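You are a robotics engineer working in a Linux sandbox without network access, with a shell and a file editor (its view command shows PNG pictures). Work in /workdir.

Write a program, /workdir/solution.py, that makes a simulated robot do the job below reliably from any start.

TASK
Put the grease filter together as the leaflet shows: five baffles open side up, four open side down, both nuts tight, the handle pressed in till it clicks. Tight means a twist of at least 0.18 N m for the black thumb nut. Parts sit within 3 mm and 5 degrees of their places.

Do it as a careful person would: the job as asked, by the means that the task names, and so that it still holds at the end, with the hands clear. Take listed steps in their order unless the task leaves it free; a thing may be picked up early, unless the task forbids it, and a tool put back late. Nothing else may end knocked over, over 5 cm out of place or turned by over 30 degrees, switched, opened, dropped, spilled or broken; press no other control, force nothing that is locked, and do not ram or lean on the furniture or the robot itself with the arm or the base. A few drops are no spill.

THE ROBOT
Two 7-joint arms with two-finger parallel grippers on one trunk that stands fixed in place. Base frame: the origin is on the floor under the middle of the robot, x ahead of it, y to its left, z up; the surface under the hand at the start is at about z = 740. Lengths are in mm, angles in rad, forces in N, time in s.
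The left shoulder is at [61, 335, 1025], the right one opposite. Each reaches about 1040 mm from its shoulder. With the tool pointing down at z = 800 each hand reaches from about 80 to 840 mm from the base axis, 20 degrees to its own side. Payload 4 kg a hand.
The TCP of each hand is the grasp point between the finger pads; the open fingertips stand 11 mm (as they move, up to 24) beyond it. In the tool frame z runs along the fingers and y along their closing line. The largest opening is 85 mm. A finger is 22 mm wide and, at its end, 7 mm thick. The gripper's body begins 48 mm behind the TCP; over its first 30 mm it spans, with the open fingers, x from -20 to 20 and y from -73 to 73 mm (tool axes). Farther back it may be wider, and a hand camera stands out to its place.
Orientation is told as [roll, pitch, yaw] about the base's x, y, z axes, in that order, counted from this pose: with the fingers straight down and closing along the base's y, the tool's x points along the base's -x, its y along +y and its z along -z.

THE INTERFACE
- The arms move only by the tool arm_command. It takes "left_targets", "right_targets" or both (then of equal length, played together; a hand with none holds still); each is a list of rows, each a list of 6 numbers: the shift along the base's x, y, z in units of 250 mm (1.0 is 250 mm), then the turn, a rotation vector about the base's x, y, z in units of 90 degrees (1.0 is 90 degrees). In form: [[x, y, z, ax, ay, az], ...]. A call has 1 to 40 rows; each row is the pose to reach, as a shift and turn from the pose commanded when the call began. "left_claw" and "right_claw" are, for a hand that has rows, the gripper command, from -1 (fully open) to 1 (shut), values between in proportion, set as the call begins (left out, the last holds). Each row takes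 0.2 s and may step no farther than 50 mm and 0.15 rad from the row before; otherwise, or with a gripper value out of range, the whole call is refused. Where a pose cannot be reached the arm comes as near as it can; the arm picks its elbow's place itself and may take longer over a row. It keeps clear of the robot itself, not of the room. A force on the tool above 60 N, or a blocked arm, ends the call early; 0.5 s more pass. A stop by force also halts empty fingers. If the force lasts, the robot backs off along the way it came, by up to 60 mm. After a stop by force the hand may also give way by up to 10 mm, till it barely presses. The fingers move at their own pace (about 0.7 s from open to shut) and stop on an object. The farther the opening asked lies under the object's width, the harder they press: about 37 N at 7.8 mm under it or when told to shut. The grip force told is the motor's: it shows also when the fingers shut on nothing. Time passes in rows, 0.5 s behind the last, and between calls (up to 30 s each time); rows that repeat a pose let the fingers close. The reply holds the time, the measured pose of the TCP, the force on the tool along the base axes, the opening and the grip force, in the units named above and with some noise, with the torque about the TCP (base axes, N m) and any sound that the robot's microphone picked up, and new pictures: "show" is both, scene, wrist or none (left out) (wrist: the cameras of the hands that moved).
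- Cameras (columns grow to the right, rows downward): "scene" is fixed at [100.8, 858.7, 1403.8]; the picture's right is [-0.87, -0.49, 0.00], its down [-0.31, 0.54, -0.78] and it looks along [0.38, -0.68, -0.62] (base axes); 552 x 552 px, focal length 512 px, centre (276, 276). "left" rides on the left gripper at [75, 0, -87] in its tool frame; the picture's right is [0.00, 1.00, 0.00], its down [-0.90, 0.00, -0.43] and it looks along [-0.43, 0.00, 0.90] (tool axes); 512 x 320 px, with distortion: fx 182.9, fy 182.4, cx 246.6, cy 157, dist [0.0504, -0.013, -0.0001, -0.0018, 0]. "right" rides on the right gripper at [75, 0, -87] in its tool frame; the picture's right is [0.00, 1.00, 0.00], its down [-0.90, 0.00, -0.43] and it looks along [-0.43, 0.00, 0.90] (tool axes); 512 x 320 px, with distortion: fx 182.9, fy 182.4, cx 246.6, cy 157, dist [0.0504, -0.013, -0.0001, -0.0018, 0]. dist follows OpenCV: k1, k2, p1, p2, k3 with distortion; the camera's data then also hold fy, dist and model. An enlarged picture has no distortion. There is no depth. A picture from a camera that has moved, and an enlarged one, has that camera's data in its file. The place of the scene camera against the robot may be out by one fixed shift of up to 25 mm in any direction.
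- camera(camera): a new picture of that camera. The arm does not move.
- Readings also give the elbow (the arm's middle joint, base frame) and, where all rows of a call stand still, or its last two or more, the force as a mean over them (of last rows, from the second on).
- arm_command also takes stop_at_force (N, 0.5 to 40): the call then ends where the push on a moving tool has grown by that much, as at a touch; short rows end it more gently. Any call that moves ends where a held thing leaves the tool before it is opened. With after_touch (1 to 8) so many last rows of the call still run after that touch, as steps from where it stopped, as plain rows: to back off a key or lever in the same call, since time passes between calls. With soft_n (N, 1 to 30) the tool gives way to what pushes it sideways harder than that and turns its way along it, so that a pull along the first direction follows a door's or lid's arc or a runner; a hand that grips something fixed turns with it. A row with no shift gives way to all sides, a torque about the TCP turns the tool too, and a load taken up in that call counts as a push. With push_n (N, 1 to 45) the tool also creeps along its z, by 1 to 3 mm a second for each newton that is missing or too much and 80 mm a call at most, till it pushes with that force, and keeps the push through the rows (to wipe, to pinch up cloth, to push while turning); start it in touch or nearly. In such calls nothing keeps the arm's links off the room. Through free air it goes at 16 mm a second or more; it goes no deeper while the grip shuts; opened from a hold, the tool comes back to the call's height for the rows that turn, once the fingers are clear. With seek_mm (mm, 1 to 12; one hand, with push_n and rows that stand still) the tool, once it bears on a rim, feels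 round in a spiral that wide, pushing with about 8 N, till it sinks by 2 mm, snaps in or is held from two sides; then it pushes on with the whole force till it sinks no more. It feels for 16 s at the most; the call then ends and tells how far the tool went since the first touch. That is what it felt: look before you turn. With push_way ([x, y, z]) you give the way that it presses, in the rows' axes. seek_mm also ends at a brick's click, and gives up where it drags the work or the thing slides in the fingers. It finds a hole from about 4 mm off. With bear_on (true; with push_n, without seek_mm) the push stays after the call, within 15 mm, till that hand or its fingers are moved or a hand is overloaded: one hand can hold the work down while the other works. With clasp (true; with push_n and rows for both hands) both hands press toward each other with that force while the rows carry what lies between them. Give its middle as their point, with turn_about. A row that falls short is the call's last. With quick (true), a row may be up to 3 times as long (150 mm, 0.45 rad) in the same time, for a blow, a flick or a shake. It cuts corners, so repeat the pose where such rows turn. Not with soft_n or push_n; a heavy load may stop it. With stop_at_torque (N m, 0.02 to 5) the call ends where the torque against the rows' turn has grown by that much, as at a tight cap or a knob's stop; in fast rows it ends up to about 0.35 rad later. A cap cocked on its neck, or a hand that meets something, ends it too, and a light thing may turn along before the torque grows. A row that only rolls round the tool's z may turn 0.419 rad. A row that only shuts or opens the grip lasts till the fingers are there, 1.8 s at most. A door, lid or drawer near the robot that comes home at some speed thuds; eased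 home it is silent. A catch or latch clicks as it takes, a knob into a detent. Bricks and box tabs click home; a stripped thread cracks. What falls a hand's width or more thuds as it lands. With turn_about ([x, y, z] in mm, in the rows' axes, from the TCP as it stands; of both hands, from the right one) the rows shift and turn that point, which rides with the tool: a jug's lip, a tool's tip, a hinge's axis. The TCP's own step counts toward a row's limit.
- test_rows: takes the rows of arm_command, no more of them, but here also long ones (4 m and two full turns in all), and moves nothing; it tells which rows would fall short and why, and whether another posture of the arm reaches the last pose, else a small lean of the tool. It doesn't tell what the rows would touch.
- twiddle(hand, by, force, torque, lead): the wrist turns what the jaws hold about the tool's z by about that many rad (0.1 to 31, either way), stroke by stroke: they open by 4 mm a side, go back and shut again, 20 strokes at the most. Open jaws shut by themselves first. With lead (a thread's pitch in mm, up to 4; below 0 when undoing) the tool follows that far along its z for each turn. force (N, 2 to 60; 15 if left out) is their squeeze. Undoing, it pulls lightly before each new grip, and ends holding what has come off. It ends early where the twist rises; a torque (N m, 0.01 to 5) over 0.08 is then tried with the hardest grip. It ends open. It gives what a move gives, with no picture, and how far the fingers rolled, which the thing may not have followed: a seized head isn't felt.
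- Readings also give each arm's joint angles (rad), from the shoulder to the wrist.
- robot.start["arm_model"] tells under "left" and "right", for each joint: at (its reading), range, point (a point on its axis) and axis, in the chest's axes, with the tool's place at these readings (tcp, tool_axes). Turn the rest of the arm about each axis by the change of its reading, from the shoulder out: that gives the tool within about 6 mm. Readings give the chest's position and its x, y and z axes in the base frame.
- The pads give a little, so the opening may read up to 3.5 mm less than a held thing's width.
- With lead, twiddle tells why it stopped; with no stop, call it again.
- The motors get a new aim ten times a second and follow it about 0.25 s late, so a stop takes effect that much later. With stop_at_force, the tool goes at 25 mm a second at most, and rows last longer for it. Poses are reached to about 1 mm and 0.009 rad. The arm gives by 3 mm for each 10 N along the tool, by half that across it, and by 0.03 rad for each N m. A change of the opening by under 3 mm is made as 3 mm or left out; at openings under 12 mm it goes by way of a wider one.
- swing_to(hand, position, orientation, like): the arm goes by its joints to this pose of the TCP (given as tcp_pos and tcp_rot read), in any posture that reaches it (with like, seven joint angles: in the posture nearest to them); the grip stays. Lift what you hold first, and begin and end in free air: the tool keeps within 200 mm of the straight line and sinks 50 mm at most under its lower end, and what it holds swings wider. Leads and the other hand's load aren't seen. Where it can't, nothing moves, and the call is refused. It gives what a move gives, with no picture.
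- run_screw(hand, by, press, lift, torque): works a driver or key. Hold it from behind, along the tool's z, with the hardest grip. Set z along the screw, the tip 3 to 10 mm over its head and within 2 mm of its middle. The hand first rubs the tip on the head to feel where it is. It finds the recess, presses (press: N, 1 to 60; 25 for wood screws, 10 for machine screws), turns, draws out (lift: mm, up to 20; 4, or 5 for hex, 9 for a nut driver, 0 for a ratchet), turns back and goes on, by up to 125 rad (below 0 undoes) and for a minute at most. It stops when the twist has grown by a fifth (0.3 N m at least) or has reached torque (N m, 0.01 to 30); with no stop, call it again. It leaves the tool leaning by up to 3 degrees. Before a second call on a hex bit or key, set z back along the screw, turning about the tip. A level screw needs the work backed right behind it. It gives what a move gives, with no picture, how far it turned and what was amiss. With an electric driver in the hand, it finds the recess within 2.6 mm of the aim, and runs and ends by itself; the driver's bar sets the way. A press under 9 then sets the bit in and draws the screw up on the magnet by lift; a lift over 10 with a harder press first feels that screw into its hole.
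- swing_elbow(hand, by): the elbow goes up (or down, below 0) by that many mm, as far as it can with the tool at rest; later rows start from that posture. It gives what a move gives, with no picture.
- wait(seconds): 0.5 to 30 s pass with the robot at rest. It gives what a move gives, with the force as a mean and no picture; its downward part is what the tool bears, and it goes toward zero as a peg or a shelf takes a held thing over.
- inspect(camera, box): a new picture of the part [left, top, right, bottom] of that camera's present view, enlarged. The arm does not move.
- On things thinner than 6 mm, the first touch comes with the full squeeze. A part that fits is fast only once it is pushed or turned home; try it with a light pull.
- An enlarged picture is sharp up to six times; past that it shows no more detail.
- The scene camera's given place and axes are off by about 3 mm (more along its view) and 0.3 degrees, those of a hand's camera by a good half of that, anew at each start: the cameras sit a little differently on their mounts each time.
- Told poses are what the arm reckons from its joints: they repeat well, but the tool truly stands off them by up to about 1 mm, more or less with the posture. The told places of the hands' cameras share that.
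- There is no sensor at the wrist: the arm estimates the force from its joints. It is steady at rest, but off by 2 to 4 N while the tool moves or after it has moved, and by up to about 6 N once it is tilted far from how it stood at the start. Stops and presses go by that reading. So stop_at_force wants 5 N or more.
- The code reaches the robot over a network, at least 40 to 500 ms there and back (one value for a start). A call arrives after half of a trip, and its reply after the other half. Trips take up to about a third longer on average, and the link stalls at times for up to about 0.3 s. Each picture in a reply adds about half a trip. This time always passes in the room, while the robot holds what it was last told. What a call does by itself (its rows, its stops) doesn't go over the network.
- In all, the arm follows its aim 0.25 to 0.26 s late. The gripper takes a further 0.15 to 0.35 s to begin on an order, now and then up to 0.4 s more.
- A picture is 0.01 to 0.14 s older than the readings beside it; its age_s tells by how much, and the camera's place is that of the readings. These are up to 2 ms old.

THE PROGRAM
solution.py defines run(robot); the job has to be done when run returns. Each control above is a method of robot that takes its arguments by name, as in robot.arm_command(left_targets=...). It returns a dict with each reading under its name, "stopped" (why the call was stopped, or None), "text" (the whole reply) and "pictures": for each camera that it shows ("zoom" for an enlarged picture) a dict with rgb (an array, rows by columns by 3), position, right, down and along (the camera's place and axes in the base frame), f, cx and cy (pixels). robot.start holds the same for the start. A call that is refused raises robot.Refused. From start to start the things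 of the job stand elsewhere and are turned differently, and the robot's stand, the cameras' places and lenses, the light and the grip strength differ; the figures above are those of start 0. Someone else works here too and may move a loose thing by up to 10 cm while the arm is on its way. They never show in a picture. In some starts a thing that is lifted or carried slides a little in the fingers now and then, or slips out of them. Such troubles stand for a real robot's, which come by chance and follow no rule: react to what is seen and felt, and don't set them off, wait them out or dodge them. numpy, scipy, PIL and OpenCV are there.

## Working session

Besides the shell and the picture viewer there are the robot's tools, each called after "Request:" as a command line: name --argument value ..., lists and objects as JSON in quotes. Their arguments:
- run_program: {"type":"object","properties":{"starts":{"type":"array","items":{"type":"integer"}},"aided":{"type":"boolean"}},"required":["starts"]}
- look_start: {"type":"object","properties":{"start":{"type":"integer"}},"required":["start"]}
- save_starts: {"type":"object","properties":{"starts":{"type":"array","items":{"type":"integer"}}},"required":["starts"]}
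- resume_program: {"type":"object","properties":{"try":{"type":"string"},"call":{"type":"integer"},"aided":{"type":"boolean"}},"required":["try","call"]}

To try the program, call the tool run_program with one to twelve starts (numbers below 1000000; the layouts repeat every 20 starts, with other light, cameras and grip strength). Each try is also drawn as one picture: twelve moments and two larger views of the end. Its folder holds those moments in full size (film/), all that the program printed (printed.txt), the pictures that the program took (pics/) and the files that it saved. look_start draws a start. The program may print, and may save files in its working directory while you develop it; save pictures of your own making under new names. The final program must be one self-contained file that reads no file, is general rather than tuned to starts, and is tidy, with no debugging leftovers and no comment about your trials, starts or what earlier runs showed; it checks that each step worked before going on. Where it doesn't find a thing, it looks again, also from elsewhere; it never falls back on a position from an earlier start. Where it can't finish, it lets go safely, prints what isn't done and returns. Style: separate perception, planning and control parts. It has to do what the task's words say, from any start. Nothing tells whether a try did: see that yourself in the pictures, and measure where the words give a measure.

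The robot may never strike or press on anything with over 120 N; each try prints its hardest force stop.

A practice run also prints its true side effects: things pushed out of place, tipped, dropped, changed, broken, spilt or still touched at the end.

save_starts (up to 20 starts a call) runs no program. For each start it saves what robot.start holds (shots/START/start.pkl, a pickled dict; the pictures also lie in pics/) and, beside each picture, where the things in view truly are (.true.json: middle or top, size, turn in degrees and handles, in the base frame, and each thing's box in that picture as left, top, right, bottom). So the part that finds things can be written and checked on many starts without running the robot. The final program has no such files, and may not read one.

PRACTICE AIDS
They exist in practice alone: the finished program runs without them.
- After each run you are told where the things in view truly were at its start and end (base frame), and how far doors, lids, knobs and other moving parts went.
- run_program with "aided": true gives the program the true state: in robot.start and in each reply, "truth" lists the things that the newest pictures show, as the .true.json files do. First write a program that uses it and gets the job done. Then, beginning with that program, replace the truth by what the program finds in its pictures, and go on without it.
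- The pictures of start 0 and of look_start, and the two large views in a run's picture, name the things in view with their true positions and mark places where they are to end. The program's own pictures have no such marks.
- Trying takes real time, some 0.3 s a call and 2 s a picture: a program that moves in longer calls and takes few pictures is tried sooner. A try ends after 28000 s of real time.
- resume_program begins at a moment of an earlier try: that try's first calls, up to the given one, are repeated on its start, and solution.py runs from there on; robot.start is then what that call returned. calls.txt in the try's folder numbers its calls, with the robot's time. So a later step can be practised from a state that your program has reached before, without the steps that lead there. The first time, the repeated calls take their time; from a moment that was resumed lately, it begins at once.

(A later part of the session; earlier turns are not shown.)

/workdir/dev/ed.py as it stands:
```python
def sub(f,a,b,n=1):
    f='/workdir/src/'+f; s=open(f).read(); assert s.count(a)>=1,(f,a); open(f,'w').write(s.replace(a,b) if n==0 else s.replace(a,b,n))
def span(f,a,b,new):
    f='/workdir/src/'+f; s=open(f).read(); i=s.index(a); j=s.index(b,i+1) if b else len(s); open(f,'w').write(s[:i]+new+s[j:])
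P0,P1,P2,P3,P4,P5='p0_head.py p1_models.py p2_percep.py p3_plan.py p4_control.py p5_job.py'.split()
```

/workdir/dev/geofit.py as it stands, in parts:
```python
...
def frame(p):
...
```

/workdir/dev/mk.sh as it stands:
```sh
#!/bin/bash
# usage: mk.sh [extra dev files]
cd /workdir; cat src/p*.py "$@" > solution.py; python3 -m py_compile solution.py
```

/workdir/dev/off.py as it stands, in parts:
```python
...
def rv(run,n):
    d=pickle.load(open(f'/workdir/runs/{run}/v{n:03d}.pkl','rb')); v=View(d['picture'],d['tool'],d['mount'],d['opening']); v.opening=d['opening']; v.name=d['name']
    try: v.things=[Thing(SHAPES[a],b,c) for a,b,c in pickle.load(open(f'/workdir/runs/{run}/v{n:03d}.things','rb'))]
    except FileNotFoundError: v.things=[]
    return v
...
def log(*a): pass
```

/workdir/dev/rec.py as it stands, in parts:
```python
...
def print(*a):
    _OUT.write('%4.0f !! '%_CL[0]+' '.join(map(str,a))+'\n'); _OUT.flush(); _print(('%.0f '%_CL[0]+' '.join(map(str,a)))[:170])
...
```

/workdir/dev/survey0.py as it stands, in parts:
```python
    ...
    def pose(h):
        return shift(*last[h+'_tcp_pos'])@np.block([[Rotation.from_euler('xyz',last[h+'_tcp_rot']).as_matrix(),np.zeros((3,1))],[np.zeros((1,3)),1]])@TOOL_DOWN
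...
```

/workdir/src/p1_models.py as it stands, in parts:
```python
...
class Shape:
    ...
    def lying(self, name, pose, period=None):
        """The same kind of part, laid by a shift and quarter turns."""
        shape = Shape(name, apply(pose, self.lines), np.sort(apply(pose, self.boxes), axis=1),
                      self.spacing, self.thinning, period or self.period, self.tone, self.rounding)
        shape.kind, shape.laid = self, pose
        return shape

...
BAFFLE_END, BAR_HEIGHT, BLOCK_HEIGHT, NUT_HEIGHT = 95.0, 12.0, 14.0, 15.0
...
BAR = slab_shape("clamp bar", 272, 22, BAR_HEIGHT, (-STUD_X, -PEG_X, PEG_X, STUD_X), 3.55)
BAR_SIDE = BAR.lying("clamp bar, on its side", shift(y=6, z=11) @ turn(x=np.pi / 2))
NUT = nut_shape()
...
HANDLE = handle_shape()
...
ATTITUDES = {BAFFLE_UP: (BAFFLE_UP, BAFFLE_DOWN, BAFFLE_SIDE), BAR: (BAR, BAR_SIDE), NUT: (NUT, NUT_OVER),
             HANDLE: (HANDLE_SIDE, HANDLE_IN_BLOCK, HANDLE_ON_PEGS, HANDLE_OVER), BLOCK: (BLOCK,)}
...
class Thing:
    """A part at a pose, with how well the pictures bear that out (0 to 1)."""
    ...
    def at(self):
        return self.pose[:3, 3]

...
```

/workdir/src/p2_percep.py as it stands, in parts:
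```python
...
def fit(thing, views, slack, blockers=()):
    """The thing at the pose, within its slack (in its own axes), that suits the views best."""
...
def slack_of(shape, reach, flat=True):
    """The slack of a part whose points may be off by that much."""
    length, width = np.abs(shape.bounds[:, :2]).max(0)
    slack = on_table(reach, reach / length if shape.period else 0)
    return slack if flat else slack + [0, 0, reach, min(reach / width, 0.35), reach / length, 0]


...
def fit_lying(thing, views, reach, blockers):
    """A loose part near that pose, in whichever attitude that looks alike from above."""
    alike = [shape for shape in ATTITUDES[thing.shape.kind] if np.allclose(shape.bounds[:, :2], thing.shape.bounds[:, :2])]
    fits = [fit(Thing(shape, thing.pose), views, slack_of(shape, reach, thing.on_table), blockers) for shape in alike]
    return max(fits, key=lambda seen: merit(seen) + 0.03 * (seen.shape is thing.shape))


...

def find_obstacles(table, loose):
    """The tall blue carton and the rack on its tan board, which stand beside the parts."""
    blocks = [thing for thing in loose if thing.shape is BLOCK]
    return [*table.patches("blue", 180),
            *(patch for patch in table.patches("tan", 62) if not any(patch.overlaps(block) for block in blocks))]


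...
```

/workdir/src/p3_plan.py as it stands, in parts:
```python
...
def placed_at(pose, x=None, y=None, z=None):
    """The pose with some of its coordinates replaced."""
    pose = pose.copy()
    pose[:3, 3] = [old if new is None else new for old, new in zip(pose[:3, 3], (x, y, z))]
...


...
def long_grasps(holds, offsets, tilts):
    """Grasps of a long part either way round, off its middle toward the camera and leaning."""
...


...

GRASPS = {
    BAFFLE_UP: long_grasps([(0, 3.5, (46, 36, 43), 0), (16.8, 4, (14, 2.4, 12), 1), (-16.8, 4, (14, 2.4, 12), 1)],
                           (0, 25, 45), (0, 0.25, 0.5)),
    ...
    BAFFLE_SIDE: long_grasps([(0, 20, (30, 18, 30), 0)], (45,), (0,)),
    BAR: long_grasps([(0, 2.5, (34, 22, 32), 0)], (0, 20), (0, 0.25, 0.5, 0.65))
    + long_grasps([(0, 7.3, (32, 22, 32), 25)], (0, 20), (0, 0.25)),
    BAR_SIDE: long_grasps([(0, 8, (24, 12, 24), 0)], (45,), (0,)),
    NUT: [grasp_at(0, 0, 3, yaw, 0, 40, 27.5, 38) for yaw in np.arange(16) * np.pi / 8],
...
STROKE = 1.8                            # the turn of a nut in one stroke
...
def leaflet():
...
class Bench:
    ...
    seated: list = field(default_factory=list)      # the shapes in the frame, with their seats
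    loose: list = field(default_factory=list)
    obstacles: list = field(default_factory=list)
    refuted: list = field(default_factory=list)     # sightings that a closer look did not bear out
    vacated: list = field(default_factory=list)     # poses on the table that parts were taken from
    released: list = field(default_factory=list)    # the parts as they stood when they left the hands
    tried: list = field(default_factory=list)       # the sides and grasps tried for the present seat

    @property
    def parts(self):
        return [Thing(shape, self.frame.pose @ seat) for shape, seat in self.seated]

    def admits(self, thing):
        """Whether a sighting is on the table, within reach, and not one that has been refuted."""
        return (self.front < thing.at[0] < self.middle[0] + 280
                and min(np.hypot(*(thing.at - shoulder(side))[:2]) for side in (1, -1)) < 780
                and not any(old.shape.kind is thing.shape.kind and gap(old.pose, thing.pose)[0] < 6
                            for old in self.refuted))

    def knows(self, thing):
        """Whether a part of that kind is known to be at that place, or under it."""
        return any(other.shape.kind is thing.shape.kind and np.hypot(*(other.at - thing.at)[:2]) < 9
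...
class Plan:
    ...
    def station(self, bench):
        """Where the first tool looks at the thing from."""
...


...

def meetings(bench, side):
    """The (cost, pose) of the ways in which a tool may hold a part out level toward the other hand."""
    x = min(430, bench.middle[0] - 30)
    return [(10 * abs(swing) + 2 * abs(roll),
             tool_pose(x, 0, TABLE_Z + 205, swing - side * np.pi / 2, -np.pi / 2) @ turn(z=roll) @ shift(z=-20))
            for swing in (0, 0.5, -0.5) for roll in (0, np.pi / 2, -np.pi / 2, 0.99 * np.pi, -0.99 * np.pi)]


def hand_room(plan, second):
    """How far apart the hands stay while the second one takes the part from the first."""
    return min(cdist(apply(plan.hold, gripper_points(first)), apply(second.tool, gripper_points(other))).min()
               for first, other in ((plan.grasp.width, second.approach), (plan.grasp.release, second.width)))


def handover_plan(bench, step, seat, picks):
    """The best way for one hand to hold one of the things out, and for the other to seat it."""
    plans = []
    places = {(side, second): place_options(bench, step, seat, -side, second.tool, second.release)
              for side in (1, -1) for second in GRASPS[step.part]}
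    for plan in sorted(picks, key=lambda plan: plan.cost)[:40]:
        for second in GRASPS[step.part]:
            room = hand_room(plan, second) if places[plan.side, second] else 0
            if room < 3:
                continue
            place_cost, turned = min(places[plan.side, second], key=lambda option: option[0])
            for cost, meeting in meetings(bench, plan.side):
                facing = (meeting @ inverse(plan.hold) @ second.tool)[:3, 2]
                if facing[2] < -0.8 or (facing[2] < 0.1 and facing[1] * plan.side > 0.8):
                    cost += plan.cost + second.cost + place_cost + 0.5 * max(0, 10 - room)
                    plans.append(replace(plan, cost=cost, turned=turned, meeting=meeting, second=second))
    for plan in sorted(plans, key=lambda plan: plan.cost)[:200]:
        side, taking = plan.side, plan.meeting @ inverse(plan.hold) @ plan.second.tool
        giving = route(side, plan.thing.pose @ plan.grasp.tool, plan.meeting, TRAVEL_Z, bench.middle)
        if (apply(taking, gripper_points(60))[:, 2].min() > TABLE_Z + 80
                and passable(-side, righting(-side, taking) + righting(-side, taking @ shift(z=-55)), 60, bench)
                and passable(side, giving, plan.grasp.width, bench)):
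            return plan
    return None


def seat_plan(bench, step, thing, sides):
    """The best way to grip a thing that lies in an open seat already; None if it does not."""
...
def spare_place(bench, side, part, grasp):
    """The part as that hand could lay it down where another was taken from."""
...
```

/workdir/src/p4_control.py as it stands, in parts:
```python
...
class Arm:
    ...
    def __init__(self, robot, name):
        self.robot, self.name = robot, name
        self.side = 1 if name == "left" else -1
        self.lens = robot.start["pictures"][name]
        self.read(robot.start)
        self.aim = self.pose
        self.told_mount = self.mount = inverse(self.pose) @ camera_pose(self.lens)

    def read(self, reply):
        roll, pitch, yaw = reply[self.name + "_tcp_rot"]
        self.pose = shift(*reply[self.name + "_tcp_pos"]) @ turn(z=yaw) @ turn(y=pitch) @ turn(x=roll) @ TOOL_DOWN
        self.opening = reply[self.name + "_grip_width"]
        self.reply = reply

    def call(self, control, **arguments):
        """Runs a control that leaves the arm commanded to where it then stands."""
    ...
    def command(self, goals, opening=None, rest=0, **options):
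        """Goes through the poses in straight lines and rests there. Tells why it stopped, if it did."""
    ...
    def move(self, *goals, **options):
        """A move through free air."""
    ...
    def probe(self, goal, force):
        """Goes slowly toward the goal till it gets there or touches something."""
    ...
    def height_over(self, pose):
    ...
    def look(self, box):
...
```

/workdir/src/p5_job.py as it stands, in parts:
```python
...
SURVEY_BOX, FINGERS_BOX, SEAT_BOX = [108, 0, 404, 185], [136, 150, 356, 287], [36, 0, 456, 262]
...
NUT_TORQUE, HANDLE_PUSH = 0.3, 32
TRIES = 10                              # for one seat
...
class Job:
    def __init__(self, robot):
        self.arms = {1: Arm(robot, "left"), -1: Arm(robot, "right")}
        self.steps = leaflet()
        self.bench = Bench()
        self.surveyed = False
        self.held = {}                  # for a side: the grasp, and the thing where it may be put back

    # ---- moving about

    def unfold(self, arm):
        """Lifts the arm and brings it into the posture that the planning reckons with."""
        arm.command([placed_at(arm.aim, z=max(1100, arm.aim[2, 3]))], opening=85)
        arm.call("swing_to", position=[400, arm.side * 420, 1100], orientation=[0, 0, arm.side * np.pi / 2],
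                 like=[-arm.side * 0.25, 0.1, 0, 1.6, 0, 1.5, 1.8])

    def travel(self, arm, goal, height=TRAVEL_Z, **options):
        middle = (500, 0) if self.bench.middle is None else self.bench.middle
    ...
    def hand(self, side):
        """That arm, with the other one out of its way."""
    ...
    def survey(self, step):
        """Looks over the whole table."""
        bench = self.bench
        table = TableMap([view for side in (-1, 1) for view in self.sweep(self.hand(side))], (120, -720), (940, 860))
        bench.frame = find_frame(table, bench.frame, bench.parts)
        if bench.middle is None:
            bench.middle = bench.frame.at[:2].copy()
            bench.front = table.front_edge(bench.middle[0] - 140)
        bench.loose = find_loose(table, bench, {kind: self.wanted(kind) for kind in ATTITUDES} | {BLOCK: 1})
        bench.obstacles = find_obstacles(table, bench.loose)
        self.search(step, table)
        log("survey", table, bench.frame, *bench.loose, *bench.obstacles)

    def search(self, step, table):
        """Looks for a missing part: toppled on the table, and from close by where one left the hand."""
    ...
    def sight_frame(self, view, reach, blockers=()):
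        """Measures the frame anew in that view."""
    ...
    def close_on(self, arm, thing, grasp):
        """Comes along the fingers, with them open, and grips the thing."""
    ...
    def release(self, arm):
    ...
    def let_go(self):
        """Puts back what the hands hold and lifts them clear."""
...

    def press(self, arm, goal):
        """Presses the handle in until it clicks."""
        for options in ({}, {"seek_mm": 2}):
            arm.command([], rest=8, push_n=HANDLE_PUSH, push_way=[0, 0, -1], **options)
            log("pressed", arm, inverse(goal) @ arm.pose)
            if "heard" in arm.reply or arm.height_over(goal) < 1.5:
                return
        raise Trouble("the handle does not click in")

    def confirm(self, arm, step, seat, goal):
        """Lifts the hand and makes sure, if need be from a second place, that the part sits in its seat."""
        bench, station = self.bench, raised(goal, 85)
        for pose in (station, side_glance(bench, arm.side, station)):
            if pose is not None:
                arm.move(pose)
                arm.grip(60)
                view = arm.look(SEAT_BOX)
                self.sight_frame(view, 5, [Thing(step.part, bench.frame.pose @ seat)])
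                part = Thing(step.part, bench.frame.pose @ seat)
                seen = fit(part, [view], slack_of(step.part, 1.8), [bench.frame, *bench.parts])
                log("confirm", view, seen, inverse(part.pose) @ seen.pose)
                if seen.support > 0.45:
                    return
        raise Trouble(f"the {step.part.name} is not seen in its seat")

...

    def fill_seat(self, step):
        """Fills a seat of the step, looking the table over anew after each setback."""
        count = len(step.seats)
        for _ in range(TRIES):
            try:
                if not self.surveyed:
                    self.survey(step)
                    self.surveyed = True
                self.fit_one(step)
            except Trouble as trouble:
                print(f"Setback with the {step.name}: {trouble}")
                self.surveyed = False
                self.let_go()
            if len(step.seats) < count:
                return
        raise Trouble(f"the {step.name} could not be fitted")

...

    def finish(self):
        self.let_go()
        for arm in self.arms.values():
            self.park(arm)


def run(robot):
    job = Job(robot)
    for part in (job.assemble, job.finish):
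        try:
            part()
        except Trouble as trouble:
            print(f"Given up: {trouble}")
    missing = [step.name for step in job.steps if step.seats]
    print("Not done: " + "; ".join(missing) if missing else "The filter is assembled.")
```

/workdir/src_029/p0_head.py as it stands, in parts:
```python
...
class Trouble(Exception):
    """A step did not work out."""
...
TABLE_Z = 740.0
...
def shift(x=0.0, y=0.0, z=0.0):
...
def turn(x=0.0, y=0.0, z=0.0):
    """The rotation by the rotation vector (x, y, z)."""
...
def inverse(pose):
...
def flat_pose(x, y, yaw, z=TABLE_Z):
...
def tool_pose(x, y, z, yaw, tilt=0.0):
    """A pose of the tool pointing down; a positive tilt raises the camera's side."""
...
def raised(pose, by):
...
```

View /workdir/v/a.png

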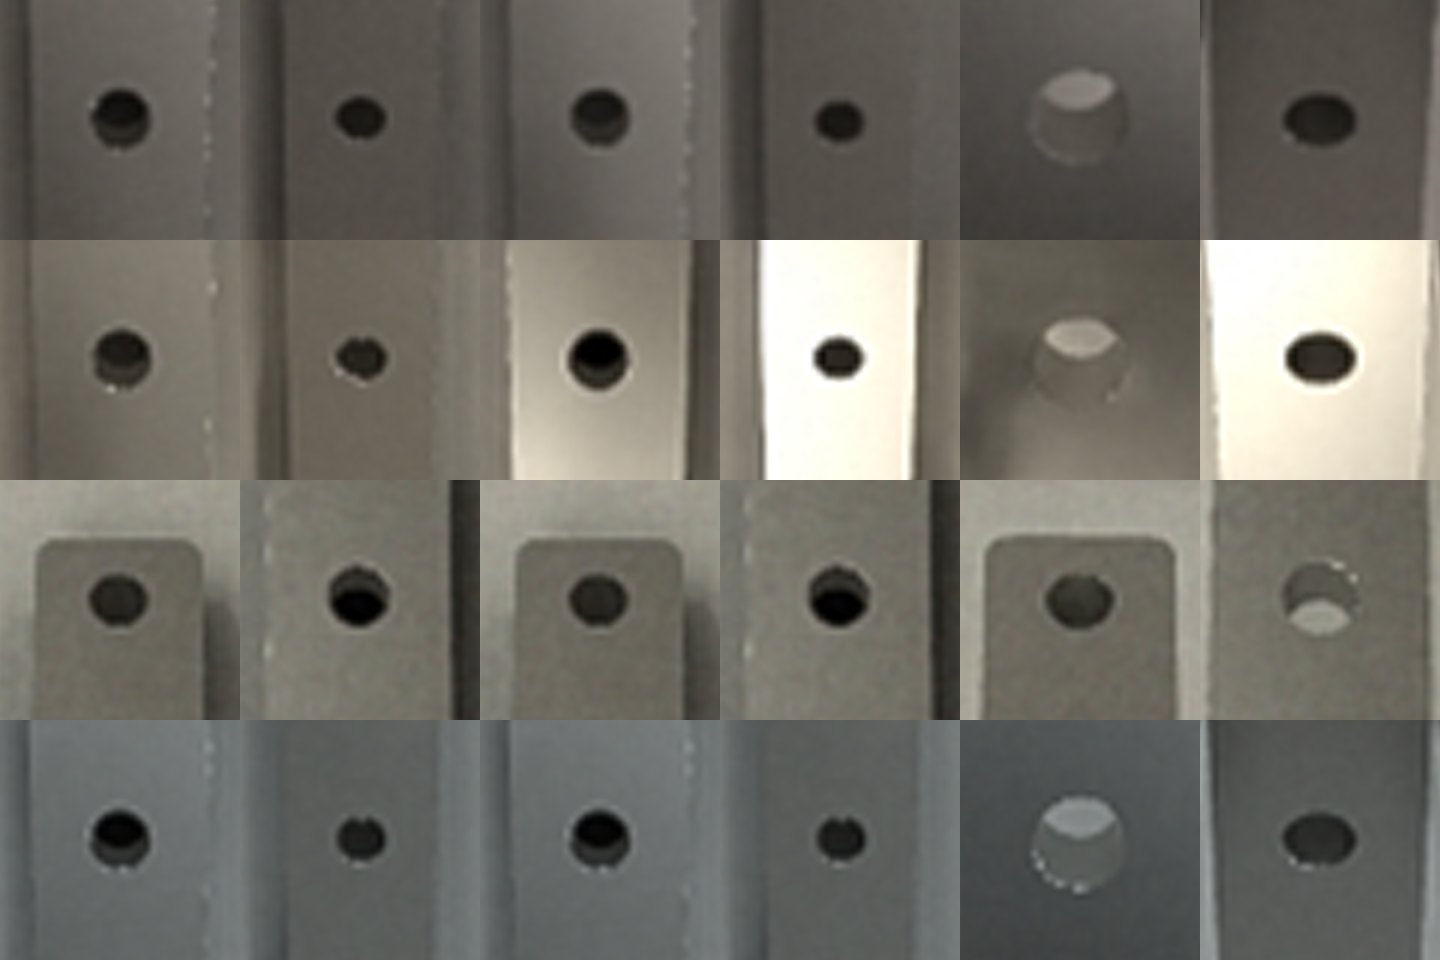

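```bash
cd /workdir && cat > /tmp/e4.py <<'EOF'
exec(open('/workdir/dev/ed.py').read())
sub(P1,'''BAR_SIDE = BAR.lying(''','''BAR_OVER = BAR.lying("clamp bar, upside down", shift(z=BAR_HEIGHT) @ turn(x=np.pi))
BAR_SIDE = BAR.lying(''')
sub(P2,'''    alike = [shape for shape in ATTITUDES[thing.shape.kind] if np.allclose(shape.bounds[:, :2], thing.shape.bounds[:, :2])]
    fits = [fit(Thing(shape, thing.pose), views, slack_of(shape, reach, thing.on_table), blockers) for shape in alike]
''','''    alike = [shape for shape in ATTITUDES[thing.shape.kind] if shape.kind is not BAR and shape is not thing.shape
             and np.allclose(shape.bounds[:, :2], thing.shape.bounds[:, :2])]
    fits = [fit(Thing(shape, thing.pose), views, slack_of(shape, reach, thing.on_table), blockers)
            for shape in (thing.shape, *alike)]
''')
sub(P3,'''    BAR: long_grasps([(0, 2.5, (34, 22, 32), 0)], (0, 20), (0, 0.25, 0.5, 0.65))
    + long_grasps([(0, 7.3, (32, 22, 32), 25)], (0, 20), (0, 0.25)),
''','''    BAR: BAR_GRASPS,
    BAR_OVER: BAR_GRASPS,
''')
sub(P3,'''GRASPS = {
''','''BAR_GRASPS = long_grasps([(0, 2.5, (34, 22, 32), 0), (0, 7.3, (32, 22, 32), 25)], (0, 20), (0, 0.25, 0.5, 0.65))
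GRASPS = {
''')
span(P3,'def meetings(','def hand_room','''def meetings(bench, side, part):
    """The (cost, pose) of the ways in which a tool may hold a part out level toward the other hand."""
    x, z = min(430, bench.middle[0] - 30), TABLE_Z + 110 + max(BAFFLE_END, part.bounds[1, 0])
    return [(10 * abs(swing) + 2 * abs(roll),
             tool_pose(x, 0, z, swing - side * np.pi / 2, -np.pi / 2) @ turn(z=roll) @ shift(z=-20))
            for swing in (0, 0.5, -0.5) for roll in (0, np.pi / 2, -np.pi / 2, 0.99 * np.pi, -0.99 * np.pi)]


''')
sub(P3,'meetings(bench, plan.side)','meetings(bench, plan.side, step.part)')
EOF
python3 /tmp/e4.py; cat > dev/x_bar.py <<'EOF'

# ---- dev: bar face test
def _truth(arm,word):
    return [(np.round(t['centre'],1).tolist(),t['yaw'],t['tilt']) for t in arm.robot.camera(camera='scene').get('truth',[])+arm.robot.camera(camera=arm.name).get('truth',[]) if word in t['name']][:1]
def _press(self,arm,goal):
    for options in ({}, {"seek_mm": 2}):
        arm.command([], rest=8, push_n=HANDLE_PUSH, push_way=[0, 0, -1], **options)
        print('pressed',round(arm.height_over(goal),1),arm.reply.get('heard'),_truth(arm,'filter handle'),_truth(arm,'bar'))
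        if "heard" in arm.reply or arm.height_over(goal) < 1.5: break
    for h in (0,2,4,7,12,20):
        arm.command([placed_at(arm.aim,z=goal[2,3]+h)],rest=3,stop_at_force=15)
        print('pull',h,round(arm.height_over(goal),1),arm.reply[arm.name+'_wrist_force'],_truth(arm,'filter handle'),_truth(arm,'bar'))
    arm.probe(goal,8)
Job.press=_press
def _asm(self):
    for side in (-1,1): self.unfold(self.arms[side])
    for st in self.steps[:3]+self.steps[4:5]: st.seats=[]
    self.survey(self.steps[3]); self.surveyed=True; b=self.bench
    if b.frame.at[1]>0:
        for t in b.loose:
            if t.shape is BAR: t.shape=BAR_OVER; print('flipping')
    for step in self.steps:
        while step.seats: self.fill_seat(step)
Job.assemble=_asm
EOF
dev/mk.sh dev/rec.py dev/x_bar.py
```

```text
(no output)
```

Request:
run_program --starts '[42,43,45,47]' --aided true

```text
start 42: the program ran to its end; ended at 251 s after 156 calls; force stops 0; side effects: none; picture: runs/032_start42/film.png
truly, at the start (base frame, mm): 
truly, at the end (base frame, mm): 
54 flipping
228 pressed 0.1 None [] []
229 pull 0 0.1 [-7.9, 5.1, 31.0] [] []
231 pull 2 0.1 [-7.7, 4.9, 29.4] [] []
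233 pull 4 0.1 [-6.2, 4.0, 25.1] [] []
235 pull 7 0.1 [-4.0, 2.4, 17.7] [] []
237 pull 12 0.1 [-2.1, 0.6, 8.6] [] []
239 pull 20 8.6 [0.3, 1.3, 0.1] [] []
250 The filter is assembled.
real 253 s, cpu 33 s, 40 pictures

start 43: the program ran to its end; ended at 279 s after 143 calls; force stops 0; side effects: none; picture: runs/032_start43/film.png
truly, at the start (base frame, mm): filter frame middle [518.0, 69.0, 768.0], turned 170.0 degrees; steel baffle middle [483.0, 252.0, 749.0], turned -100.0 degrees; steel baffle middle [613.0, 327.0, 749.0], turned -87.0 degrees; steel baffle middle [517.0, 393.0, 749.0], turned -89.0 degrees; steel baffle middle [562.0, 451.0, 749.0], turned -91.0 degrees; steel baffle middle [540.0, 603.0, 749.0], turned -77.0 degrees; steel baffle middle [529.0, -105.0, 749.0], turned -90.0 degrees; steel baffle middle [500.0, -193.0, 749.0], turned -90.0 degrees; steel baffle middle [565.0, -250.0, 749.0], turned -87.0 degrees; steel baffle middle [571.0, -356.0, 749.0], turned -82.0 degrees; clamp bar middle [336.0, 493.0, 746.0], turned 107.0 degrees; black thumb nut middle [314.0, -2.0, 747.0], turned 135.0 degrees; black thumb nut middle [296.0, -140.0, 747.0], turned 53.0 degrees; black filter handle middle [367.0, -135.0, 765.0], turned -97.0 degrees; handle block middle [367.0, -135.0, 747.0], turned -97.0 degrees
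truly, at the end (base frame, mm): filter frame middle [518.0, 69.0, 768.0], turned 170.0 degrees; steel baffle middle [483.0, 252.0, 749.0], turned -100.0 degrees; steel baffle middle [613.0, 327.0, 749.0], turned -87.0 degrees; steel baffle middle [517.0, 393.0, 749.0], turned -89.0 degrees; steel baffle middle [562.0, 451.0, 749.0], turned -91.0 degrees; steel baffle middle [540.0, 603.0, 749.0], turned -77.0 degrees; steel baffle middle [529.0, -105.0, 749.0], turned -90.0 degrees; steel baffle middle [500.0, -193.0, 749.0], turned -90.0 degrees; steel baffle middle [565.0, -250.0, 749.0], turned -87.0 degrees; steel baffle middle [571.0, -356.0, 749.0], turned -82.0 degrees; clamp bar middle [517.0, 68.0, 777.0], turned 170.0 degrees; black thumb nut middle [314.0, -2.0, 747.0], turned 135.0 degrees; black thumb nut middle [296.0, -140.0, 747.0], turned 53.0 degrees; black filter handle middle [518.0, 68.0, 794.0], turned -11.0 degrees; long black divider middle [422.0, -600.0, 768.0], turned -90.0 degrees; short white divider middle [474.0, -600.0, 768.0], turned 90.0 degrees
72 flipping
239 pressed 0.2 None [([519.0, 68.0, 794.0], -11.0, 0)] [([519.0, 68.0, 777.0], 169.0, 180)]
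243 pull 0 0.1 [-6.4, 7.9, 31.8] [([519.0, 68.0, 794.0], -11.0, 0)] [([519.0, 68.0, 777.0], 170.0, 180)]
246 pull 2 0.1 [-4.4, 6.1, 26.3] [([519.0, 68.0, 794.0], -11.0, 0)] [([519.0, 68.0, 777.0], 170.0, 180)]
250 pull 4 -0.2 [-2.5, 5.2, 23.4] [([519.0, 68.0, 794.0], -11.0, 0)] [([519.0, 68.0, 777.0], 170.0, 180)]
254 pull 7 -0.5 [-2.6, 4.4, 16.0] [([519.0, 68.0, 794.0], -11.0, 0)] [([519.0, 68.0, 777.0], 170.0, 180)]
258 pull 12 -0.2 [1.7, 1.7, 2.1] [([518.0, 68.0, 794.0], -11.0, 0)] [([518.0, 68.0, 777.0], 170.0, 180)]
262 pull 20 10.4 [-0.2, 0.3, -1.9] [([517.0, 68.0, 804.0], -11.0, 1)] [([517.0, 69.0, 777.0], 170.0, 180)]
279 The filter is assembled.
real 264 s, cpu 36 s, 38 pictures

start 45: the program ran to its end; ended at 189 s after 137 calls; force stops 0; side effects: none; picture: runs/032_start45/film.png
truly, at the start (base frame, mm): 
truly, at the end (base frame, mm): 
162 pressed 5.0 snap [] []
165 pull 0 3.2 [-5.9, -4.2, 35.2] [] []
167 pull 2 3.2 [-5.6, -4.1, 34.3] [] []
170 pull 4 3.1 [-4.6, -3.6, 31.2] [] []
172 pull 7 3.1 [-3.0, -2.9, 26.5] [] []
175 pull 12 3.1 [0.8, -1.0, 15.2] [] []
177 pull 20 3.7 [4.5, 0.1, 1.1] [] []
189 The filter is assembled.
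real 188 s, cpu 32 s, 36 pictures

start 47: the program ran to its end; ended at 287 s after 154 calls; force stops 0; side effects: none; picture: runs/032_start47/film.png
truly, at the start (base frame, mm): 
truly, at the end (base frame, mm): 
65 flipping
253 pressed 0.2 None [] []
256 pull 0 0.2 [-7.9, 6.0, 32.4] [] []
259 pull 2 0.2 [-5.9, 5.6, 29.3] [] []
262 pull 4 0.2 [-4.5, 4.7, 24.5] [] []
265 pull 7 0.2 [-1.7, 1.8, 17.8] [] []
269 pull 12 0.2 [1.9, -0.4, 6.9] [] []
272 pull 20 6.8 [1.2, -0.9, 0.5] [] []
287 The filter is assembled.
real 275 s, cpu 34 s, 40 pictures
```

```bash
cd /workdir && grep -v "~" runs/032_start45/log.txt | tail -26 | cut -c1-190; grep -v "~" runs/032_start43/log.txt | sed -n '/flipping/,/confirm/p' | cut -c1-190; for s in 51 52 57 58 59; do echo == $s; grep -v "~" runs/030_start$s/log.txt | grep -v -E "obstacle|  frame #|<frame" | awk '/grip [lr]/{g=$0} /lifted/{l=$0} /left the tool/{print g; print l; print substr($0,1,110); n=1} n&&/searched|strays/{print}' | cut -c1-190; done
```

```text
 113 hold #29 <clamp bar [578.9 -91.5 801.3] -4.3 s=0.85> [ 0.   0.  -0.  -0.   0.1  0. ]
 113 frame #29 <frame [579.1 -91.3 740.1] 175.9 s=0.79> [0.1 0.3]
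 119 lowered l [579.9 -90.8 798.6] w=22.1 F=[-1.1, 1.3, 3.7]  [-0.6  0.4 -1.2  0.4 -0.2  0.3]
 124 frame #30 <frame [579.3 -91.5 740.5] 175.9 s=0.84> [ 0.2 -0.2]
 124 confirm #30 <clamp bar [580.3 -91.2 770.4] -4.3 s=0.73> [ 1.   0.4  0.   0.   0.  -0.2]
 124 plan side -1 cost 3.8 <handle, in its block [ 376.4 -406.9  740. ] 70.3 s=0.81> grasp [ 0.  0. 35.] tilt 0 w 14 seat [ 0.   0.  42.4]
 135 examine #31 #32 <handle, in its block [ 376.5 -406.7  740. ] 70.2 s=0.87> [ 0.2 -0.   0.   0.   0.  -0.1]
 142 grip r [ 376.5 -406.6  797.9] w=14.1 F=[3.0, 1.1, 1.6] 
 143 lifted #33 <handle, in its block [ 377.1 -406.2  817.7] 70.3 s=0.94>
 147 hold #34 <handle, upright [578.6 -91.2 822.2] -3.9 s=0.94> [-0.3  0.1 -5.2 -0.  -0.3  0. ]
 147 frame #34 <frame [578.7 -92.2 739.5] 175.6 s=0.86> [-0.6 -0.8]
 149 hold #35 <handle, upright [578.8 -92.4 798. ] -4.3 s=0.93> [ 0.2 -0.1  0.2 -0.  -0.   0.1]
 149 frame #35 <frame [578.9 -92.4 739.6] 175.6 s=0.85> [ 0.1 -0.2]
 152 lowered r [579.3 -93.1 838.7] w=14.1 F=[1.9, 2.8, 1.8]  [ 0.   0.7 -7.3 -0.   0.1 -0.1]
 160 grip r [578.3 -91.8 835.1] w=14.1 F=[2.3, 0.9, 2.8] 
   HEARD snap t=162
 162 !! pressed 5.0 snap [] []
 165 !! pull 0 3.2 [-5.9, -4.2, 35.2] [] []
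 167 !! pull 2 3.2 [-5.6, -4.1, 34.3] [] []
 170 !! pull 4 3.1 [-4.6, -3.6, 31.2] [] []
 172 !! pull 7 3.1 [-3.0, -2.9, 26.5] [] []
 175 !! pull 12 3.1 [0.8, -1.0, 15.2] [] []
 177 !! pull 20 3.7 [4.5, 0.1, 1.1] [] []
 184 frame #36 <frame [578.2 -92.2 739.6] 175.6 s=0.87> [-0.6  0.2]
 184 confirm #36 <handle, upright [577.9 -92.1 782.4] -4.5 s=0.96> [-0.4  0.1  0.   0.   0.  -0. ]
 189 !! The filter is assembled.
  72 !! flipping
  72 plan side 1 cost 9.1 <clamp bar, upside down [334.5 493.2 740. ] 106.6 s=0.79> grasp [-20.    0.    3.7] tilt 0 w 22 seat [ 0.   0.  30.4] handover
 108 examine #25 #26 <clamp bar, upside down [336.  492.9 740. ] 106.4 s=0.81> [-0.7 -1.3  0.   0.   0.  -0.2]
 117 grip l [341.2 474.  766.8] w=22.0 F=[0.3, -0.2, 1.3] 
 118 lifted #27 <clamp bar, upside down [335.9 493.1 817.7] 106.3 s=0.91>
 133 held out <clamp bar [410.4   5.8 985.7] 179.9 s=0.89>(up [   0. -100.]) [ 0.   0.1 -0.  -0.  -0.   0. ]
 148 handover #29 <clamp bar [410.4   5.9 985.9] -180.0 s=0.93>(up [   0. -100.]) [ 0.  -0.2 -0.  -0.3 -0.1  0. ]
 160 grip r [389.7 -20.5 986.3] w=22.0 F=[0.6, -2.7, 0.0] 
 191 hold #30 <clamp bar [516.5  69.3 816.8] 169.9 s=0.90>(up [ 5. -0.]) [ 0.6 -0.  -1.1 -0.  -2.8  0. ]
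 191 frame #30 <frame [518.   69.8 740. ] 169.9 s=0.79> [1.1 0.6]
 193 hold #31 <clamp bar [517.9  69.5 801.3] 170.0 s=0.87> [-0. -0.  0. -0. -0.  0.]
 193 frame #31 <frame [518.   69.5 740.2] 169.8 s=0.76> [-0.  -0.3]
 197 lowered r [498.3  73.2 798.1] w=22.0 F=[-0.1, -1.6, 2.6]  [-0.7  0.2 -0.8 -0.   0.2 -0.3]
 203 frame #32 <frame [518.1  69.7 740.2] 169.8 s=0.82> [0.1 0.2]
 203 confirm #32 <clamp bar [518.9  69.9 770.4] 169.7 s=0.76> [-0.8 -0.4  0.   0.   0.  -0. ]
== 51
 749 grip l [355.5 204.6 766.8] w=22.1 F=[-1.0, 2.0, 1.4] 
 696 lifted #93 <down [ 590.2 -483.   818.1] 168.2 s=0.87>
 750 !! Setback with the clamp bar: the left arm stopped: stopped in row 3 (left hand): the held thing left th
== 52
 342 grip r [ 528.4 -220.3  769.4] w=36.0 F=[0.2, 0.3, -0.4] 
 293 lifted #51 <up [481.8 468.8 817.5] 139.2 s=0.74>
 344 !! Setback with the baffles, open side down: the right arm stopped: stopped in row 3 (right hand): the he
 438 grip r [ 465.8 -211.3  769. ] w=36.0 F=[-0.9, 1.1, -0.4] 
 293 lifted #51 <up [481.8 468.8 817.5] 139.2 s=0.74>
 440 !! Setback with the baffles, open side down: the right arm stopped: stopped in row 3 (right hand): the he
== 57
 692 grip l [380.  404.1 767. ] w=22.0 F=[-0.5, -1.1, 10.1] 
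 634 lifted #93 <down [ 626.1 -324.7  817.9] 2.8 s=0.84>
 694 !! Setback with the clamp bar: the left arm stopped: stopped in row 3 (left hand): the held thing left th
== 58
 401 grip l [615.6 480.6 767. ] w=36.0 F=[-0.3, -0.2, 0.0] 
 352 lifted #61 <up [519.9 348.2 816. ] 175.7 s=0.83>
 402 !! Setback with the inner baffles, open side up: the left arm stopped: stopped in row 3 (left hand): the 
== 59
 163 grip l [525.  313.8 768.8] w=2.3 F=[1.0, -1.9, -2.3] 
 164 lifted #33 <up [501.1 331.1 815. ] 177.4 s=0.61>
 167 !! Setback with the outer baffles, open side up: the left arm stopped: stopped in row 6 (left hand): the 
 269 searched <up [554.6 186.4 817.5] 175.6 s=1.00> #50 #51 #52 #53
 269 strays <up [533.1 186.8 763.5] -23.3 s=0.76>(up [-23.  13.]) <up [533.  186.8 763.5] -23.3 s=0.76>(up [-23.  13.]) <up [533.  186.7 763.6] -23.3 s=0.75>(up [-23.  12.])
 656 grip r [ 552.8 -188.8  769.7] w=36.0 F=[-1.0, 0.6, 0.6] 
 657 lifted #104 <down [ 528.2 -189.1  818.7] 0.3 s=0.85>
 660 !! Setback with the baffles, open side down: the right arm stopped: stopped in row 6 (right hand): the he
 762 searched <down [523.6 -27.5 817.8] -3.0 s=1.00> #121 #122 #123 #124
 762 strays <up [530.7  84.7 769. ] 176.2 s=0.51>(up [8. 1.]) <down [541.8  76.3 773.7] 176.7 s=0.50>(up [ 9. 37.]) <baffle, on its side [ 586.6 -594.3  740. ] 90.2 s=0.54>
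 973 searched <down [523.6 -27.5 817.8] -3.0 s=1.00> #153 #154 #155 #156
 973 strays <down [538.9  49.3 775. ] 175.9 s=0.62>(up [4. 3.]) <down [540.6  72.4 774.6] 176.2 s=0.60>(up [5. 0.]) <up [528.   50.3 774.3] 176.0 s=0.54>
1079 searched <down [523.6 -27.5 817.8] -3.0 s=1.00> #173 #174 #175 #176
1079 strays <up [528.2  50.2 773.6] 176.0 s=0.51> <baffle, on its side [ 586.6 -594.9  740. ] 90.1 s=0.56> <down [538.7  49.7 772.5] -3.9 s=0.51>(up [-6.  8.])
1184 searched <down [523.6 -27.5 817.8] -3.0 s=1.00> #193 #194 #195 #196
1184 strays <down [542.9 102.3 773.3] 177.2 s=0.58>(up [ 6. 21.]) <down [538.6  49.2 773.7] -4.4 s=0.58>(up [-8. -1.]) <up [539.5  49.3 774.1] 175.9 s=0.54>(up [ 4. -2.])
1306 searched <down [523.6 -27.5 817.8] -3.0 s=1.00> #215 #216 #217 #218
1306 strays <down [539.   49.3 775.4] 175.9 s=0.57>(up [5. 2.]) <down [529.2  48.6 774.2] 176.2 s=0.56>(up [1. 9.]) <up [528.3  50.1 774.5] 176.0 s=0.53>
```

```bash
cd /workdir && cat > /tmp/e5.py <<'EOF'
exec(open('/workdir/dev/ed.py').read())
sub(P2,'''def find_obstacles(table, loose):''','''def true_face(bar, last):
    """The bar, whose faces look alike, the way up that follows from how it last left the hand.

    If it fell from there, each quarter turn that it rolled took it aside by its mean thickness.
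    """
    before = last.pose @ last.shape.laid
    aside = np.cross([0, 0, 1], bar.at - last.at) @ before[:3, 0] if last.at[2] - bar.at[2] > 10 else 0
    roll = np.pi / 2 * aside / np.ptp(BAR.bounds[:, 1:], axis=0).mean()
    top = (before @ turn(x=roll))[:3, 2]
    other = replace(bar, shape=BAR_OVER) if bar.shape is BAR else replace(bar, pose=bar.pose @ turn(z=np.pi))
    return max(bar, other, key=lambda thing: (thing.pose @ thing.shape.laid)[:3, 2] @ top)


def find_obstacles(table, loose):''')
sub(P4,'''        self.lens = robot.start["pictures"][name]
''','''        self.lens = robot.start["pictures"][name]
        self.clicked = False
''')
sub(P4,'''        self.reply = reply
''','''        self.clicked |= any(sound in str(reply.get("heard")) for sound in ("snap", "click"))
        self.reply = reply
''')
sub(P5,'''        self.search(step, table)
''','''        if step.seats:
            self.search(step, table)
        for last in [thing for thing in bench.released if thing.shape.kind is BAR][-1:]:
            bench.loose = [true_face(thing, last) if thing.shape.kind is BAR else thing for thing in bench.loose]
''')
span(P5,'    def press(self','    def confirm','''    def loosen(self, arm, goal):
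        """Turns the nut up in short strokes, a few more than its thread has."""
        arm.move(goal @ shift(z=-30), opening=44, rest=2)
        arm.probe(goal, 8)
        for _ in range(25):
            arm.move(goal @ turn(z=STROKE))
            arm.call("twiddle", by=-STROKE, force=30, torque=3 * NUT_TORQUE)
            log("loosened", arm, arm.reply["fingers rolled"])
        arm.move(goal)

    def press(self, arm, goal):
        """Presses the handle in until it clicks or is right down."""
        for options in ({}, {"seek_mm": 2}, {"seek_mm": 3}):
            arm.command([], rest=10, push_n=HANDLE_PUSH, push_way=[0, 0, -1], **options)
            log("pressed", arm, inverse(goal) @ arm.pose)
            if self.clicked or arm.height_over(goal) < 4:
                return
        raise Trouble("the handle does not go in")

''')
sub(P5,'''                seen = fit(part, [view], slack_of(step.part, 1.8), [bench.frame, *bench.parts])
''','''                seen = fit(part, [view], slack_of(step.part, 1.8) + [0, 0, step.free, 0, 0, 0], [bench.frame, *bench.parts])
''')
sub(P5,'''                if seen.support > 0.45:
                    return
        raise''','''                if seen.support > 0.45 and seen.at[2] - part.at[2] < 4:
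                    return
        raise''')
span(P5,'    def fill_seat(self','    def finish','''    def take_back(self, step):
        """Takes the part that was fitted last out of the frame again, and lays it aside."""
        bench, seat = self.bench, self.bench.seated[-1][1]
        plan = seat_plan(bench, replace(step, seats=[seat]), bench.parts[-1], (1, -1))
        if not plan:
            raise Trouble(f"the {step.part.name} is out of reach")
        arm = self.hand(plan.side)
        self.travel(arm, plan.station(bench), opening=60)
        self.sight_frame(arm.look(SEAT_BOX), 5)
        part = Thing(step.part, bench.frame.pose @ plan.turned)
        if step.part is NUT:
            self.loosen(arm, part.pose @ plan.hold)
            part.pose = raised(part.pose, step.free)
        self.close_on(arm, part, plan.grasp)
        drawn = raised(part.pose @ plan.hold, 12)
        arm.probe(drawn, 7)
        log("drawn", arm, arm.height_over(drawn))
        if arm.height_over(drawn) < -4:
            self.release(arm)
            raise Trouble(f"the {step.part.name} does not come out")
        bench.seated.pop()
        step.seats.append(seat)
        bench.loose.append(spare_place(bench, arm.side, step.part, plan.grasp))
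        self.held[arm.side] = plan.grasp, bench.loose[-1]
        self.let_go()

    def persist(self, step, action):
        """Fills or empties a seat of the step by that action, looking the table over anew after each setback."""
        count = len(step.seats)
        for _ in range(TRIES):
            try:
                if not self.surveyed:
                    self.survey(step)
                    self.surveyed = True
                action(step)
            except Trouble as trouble:
                print(f"Setback with the {step.name}: {trouble}")
                self.surveyed = False
                self.let_go()
            if len(step.seats) != count:
                return
        raise Trouble(f"too many setbacks with the {step.name}")

    def fill_seats(self):
        for step in self.steps:
            while step.seats:
                self.persist(step, self.fit_one)

    def free_bar(self):
        """Undoes the steps after the clamp bar, and notes that it lies upside down."""
        bench, (bar, nuts, handle) = self.bench, self.steps[-3:]
        for step in (handle, nuts, nuts):
            self.persist(step, self.take_back)
        bench.released.append(Thing(BAR_OVER, bench.parts[-1].pose))
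        bar.seats.append(bench.seated.pop()[1])
        self.surveyed = False

    def assemble(self):
        """Follows the leaflet. The bar's catches take the handle from one face only, so a bar that
        lets it go right down without a click is turned over."""
        for side in (-1, 1):
            self.unfold(self.arms[side])
        self.fill_seats()
        for _ in range(2):
            if not self.clicked:
                print("The handle went in without a click: turning the clamp bar over.")
                self.free_bar()
                self.fill_seats()

''')
sub(P5,'''    # ---- moving about
''','''    @property
    def clicked(self):
        return any(arm.clicked for arm in self.arms.values())

    # ---- moving about
''')
sub(P5,'''missing = [step.name for step in job.steps if step.seats]''','''missing = [step.name for step in job.steps if step.seats or (step.part is HANDLE and not job.clicked)]''')
EOF
python3 /tmp/e5.py; cat > /tmp/t26.py <<'EOF'
exec(open('/workdir/dev/off.py').read())
import os,re
for d in sorted(glob.glob('/workdir/runs/030_start*')):
    r=os.path.basename(d); o=[]
    for l in open(d+'/log.txt'):
        m=re.search(r'confirm #(\d+) <(handle|nut)',l)
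        if not m: continue
        v=rv(r,int(m.group(1))); fr=v.things[0]; t=v.things[1]; free=8.5 if m.group(2)=='handle' else 6.3
        for h in (0,-free):
            p=Thing(t.shape,raised(t.pose,h)); z=fit(p,[v],slack_of(t.shape,1.8)+[0,0,free,0,0,0],[fr])
            o.append('%s%4.1f/%.2f'%(m.group(2)[0] if h==0 else '',z.at[2]-p.at[2],z.support))
    print(r[-2:],*o)
for last,bar in (((355.9,204.4,800,94.9),(320.3,201.4,740,94.2)),((355.9,204.4,800,94.9),(350.3,201.4,740,-85)),((355.9,204.4,740,94.9),(320.3,201.4,740,94.2))):
    mk=lambda q,s: Thing(s,flat_pose(q[0],q[1],np.radians(q[3]),q[2]))
    print(true_face(mk(bar,BAR),mk(last,BAR)).shape.name,'|',true_face(mk(bar,BAR),mk(last,BAR_OVER)).shape.name)
for x in (-17,17):
  for yaw in (90,-90):
    t=true_face(mk((x,0,740,yaw),BAR_SIDE),mk((0,0,800,90),BAR)); print(x,(t.pose@t.shape.laid)[:3,2])
EOF
python3 /tmp/t26.py
```

```text
44 n 0.3/0.92  5.9/0.92 n 0.1/0.97  5.8/0.96 h 0.3/0.95  7.4/0.91
48 n-0.2/0.89  4.9/0.88 n-1.0/0.91  4.4/0.91 h 0.0/0.93  7.7/0.91
50 n 0.5/0.97  6.2/0.96 n 0.4/0.96  6.1/0.96 h-0.5/0.87  2.7/0.78
51 n 1.2/0.95  6.9/0.95 n-0.4/0.97  5.3/0.96 h 1.3/0.95  8.2/0.91
52 n 0.0/0.95  5.6/0.94 n 0.2/0.94  5.9/0.94 h-0.2/0.92  5.4/0.84
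53 n 1.2/0.90  6.9/0.89 n-0.7/0.97  4.8/0.97 h 1.6/0.96  8.6/0.94
54 n 0.1/0.94  5.8/0.94 n 0.2/0.93  5.8/0.93 h 0.3/0.96  8.5/0.96
55 n 0.4/0.96  6.1/0.96 n 0.9/0.94  6.6/0.94 h-0.7/0.92  3.3/0.83
56 n-1.1/0.97  4.6/0.97 n 1.0/0.96  6.7/0.95 h-0.7/0.94  3.3/0.86
57 n 0.7/0.93  6.3/0.93 n 0.3/0.94  6.0/0.93 h-0.8/0.95  3.6/0.83
58 n 0.4/0.91  5.8/0.90 n 0.3/0.95  6.0/0.94 h-0.9/0.95  3.1/0.83
59 n-0.6/0.90  4.9/0.89 n-0.7/0.93  4.8/0.94 h-0.8/0.95  5.1/0.92
clamp bar, upside down | clamp bar
clamp bar | clamp bar, upside down
clamp bar | clamp bar, upside down
-17 [-1.  0.  0.]
-17 [-1. -0.  0.]
17 [ 1. -0.  0.]
17 [1. 0. 0.]
```

```bash
cd /workdir && cat > /tmp/e6.py <<'EOF'
exec(open('/workdir/dev/ed.py').read())
span(P5,'''                self.sight_frame(view, 5, [Thing(step.part, bench.frame.pose @ seat)])''','''        raise Trouble(f"the {step.part.name} is not seen''','''                self.sight_frame(view, 5, [Thing(step.part, bench.frame.pose @ seat)])
                home, proud = (fit(Thing(step.part, raised(bench.frame.pose @ seat, height)), [view],
                                   slack_of(step.part, 1.8), [bench.frame, *bench.parts]) for height in (0, step.free))
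                log("confirm", view, home, inverse(bench.frame.pose @ seat) @ home.pose, proud.support)
                if home.support >= max(0.45, proud.support):
                    return
''')
EOF
python3 /tmp/e6.py; cat > dev/x_bar2.py <<'EOF'

# ---- dev: the bar is first fitted upside down
_fo=Job.fit_one; _flipped=[]
def _fit_one(self,step):
    if step.part is BAR and not _flipped:
        for t in self.bench.loose:
            if t.shape is BAR: t.shape=BAR_OVER; _flipped.append(1); print('flipping')
    return _fo(self,step)
Job.fit_one=_fit_one
EOF
dev/mk.sh dev/rec.py dev/x_bar2.py
```

```text
(no output)
```

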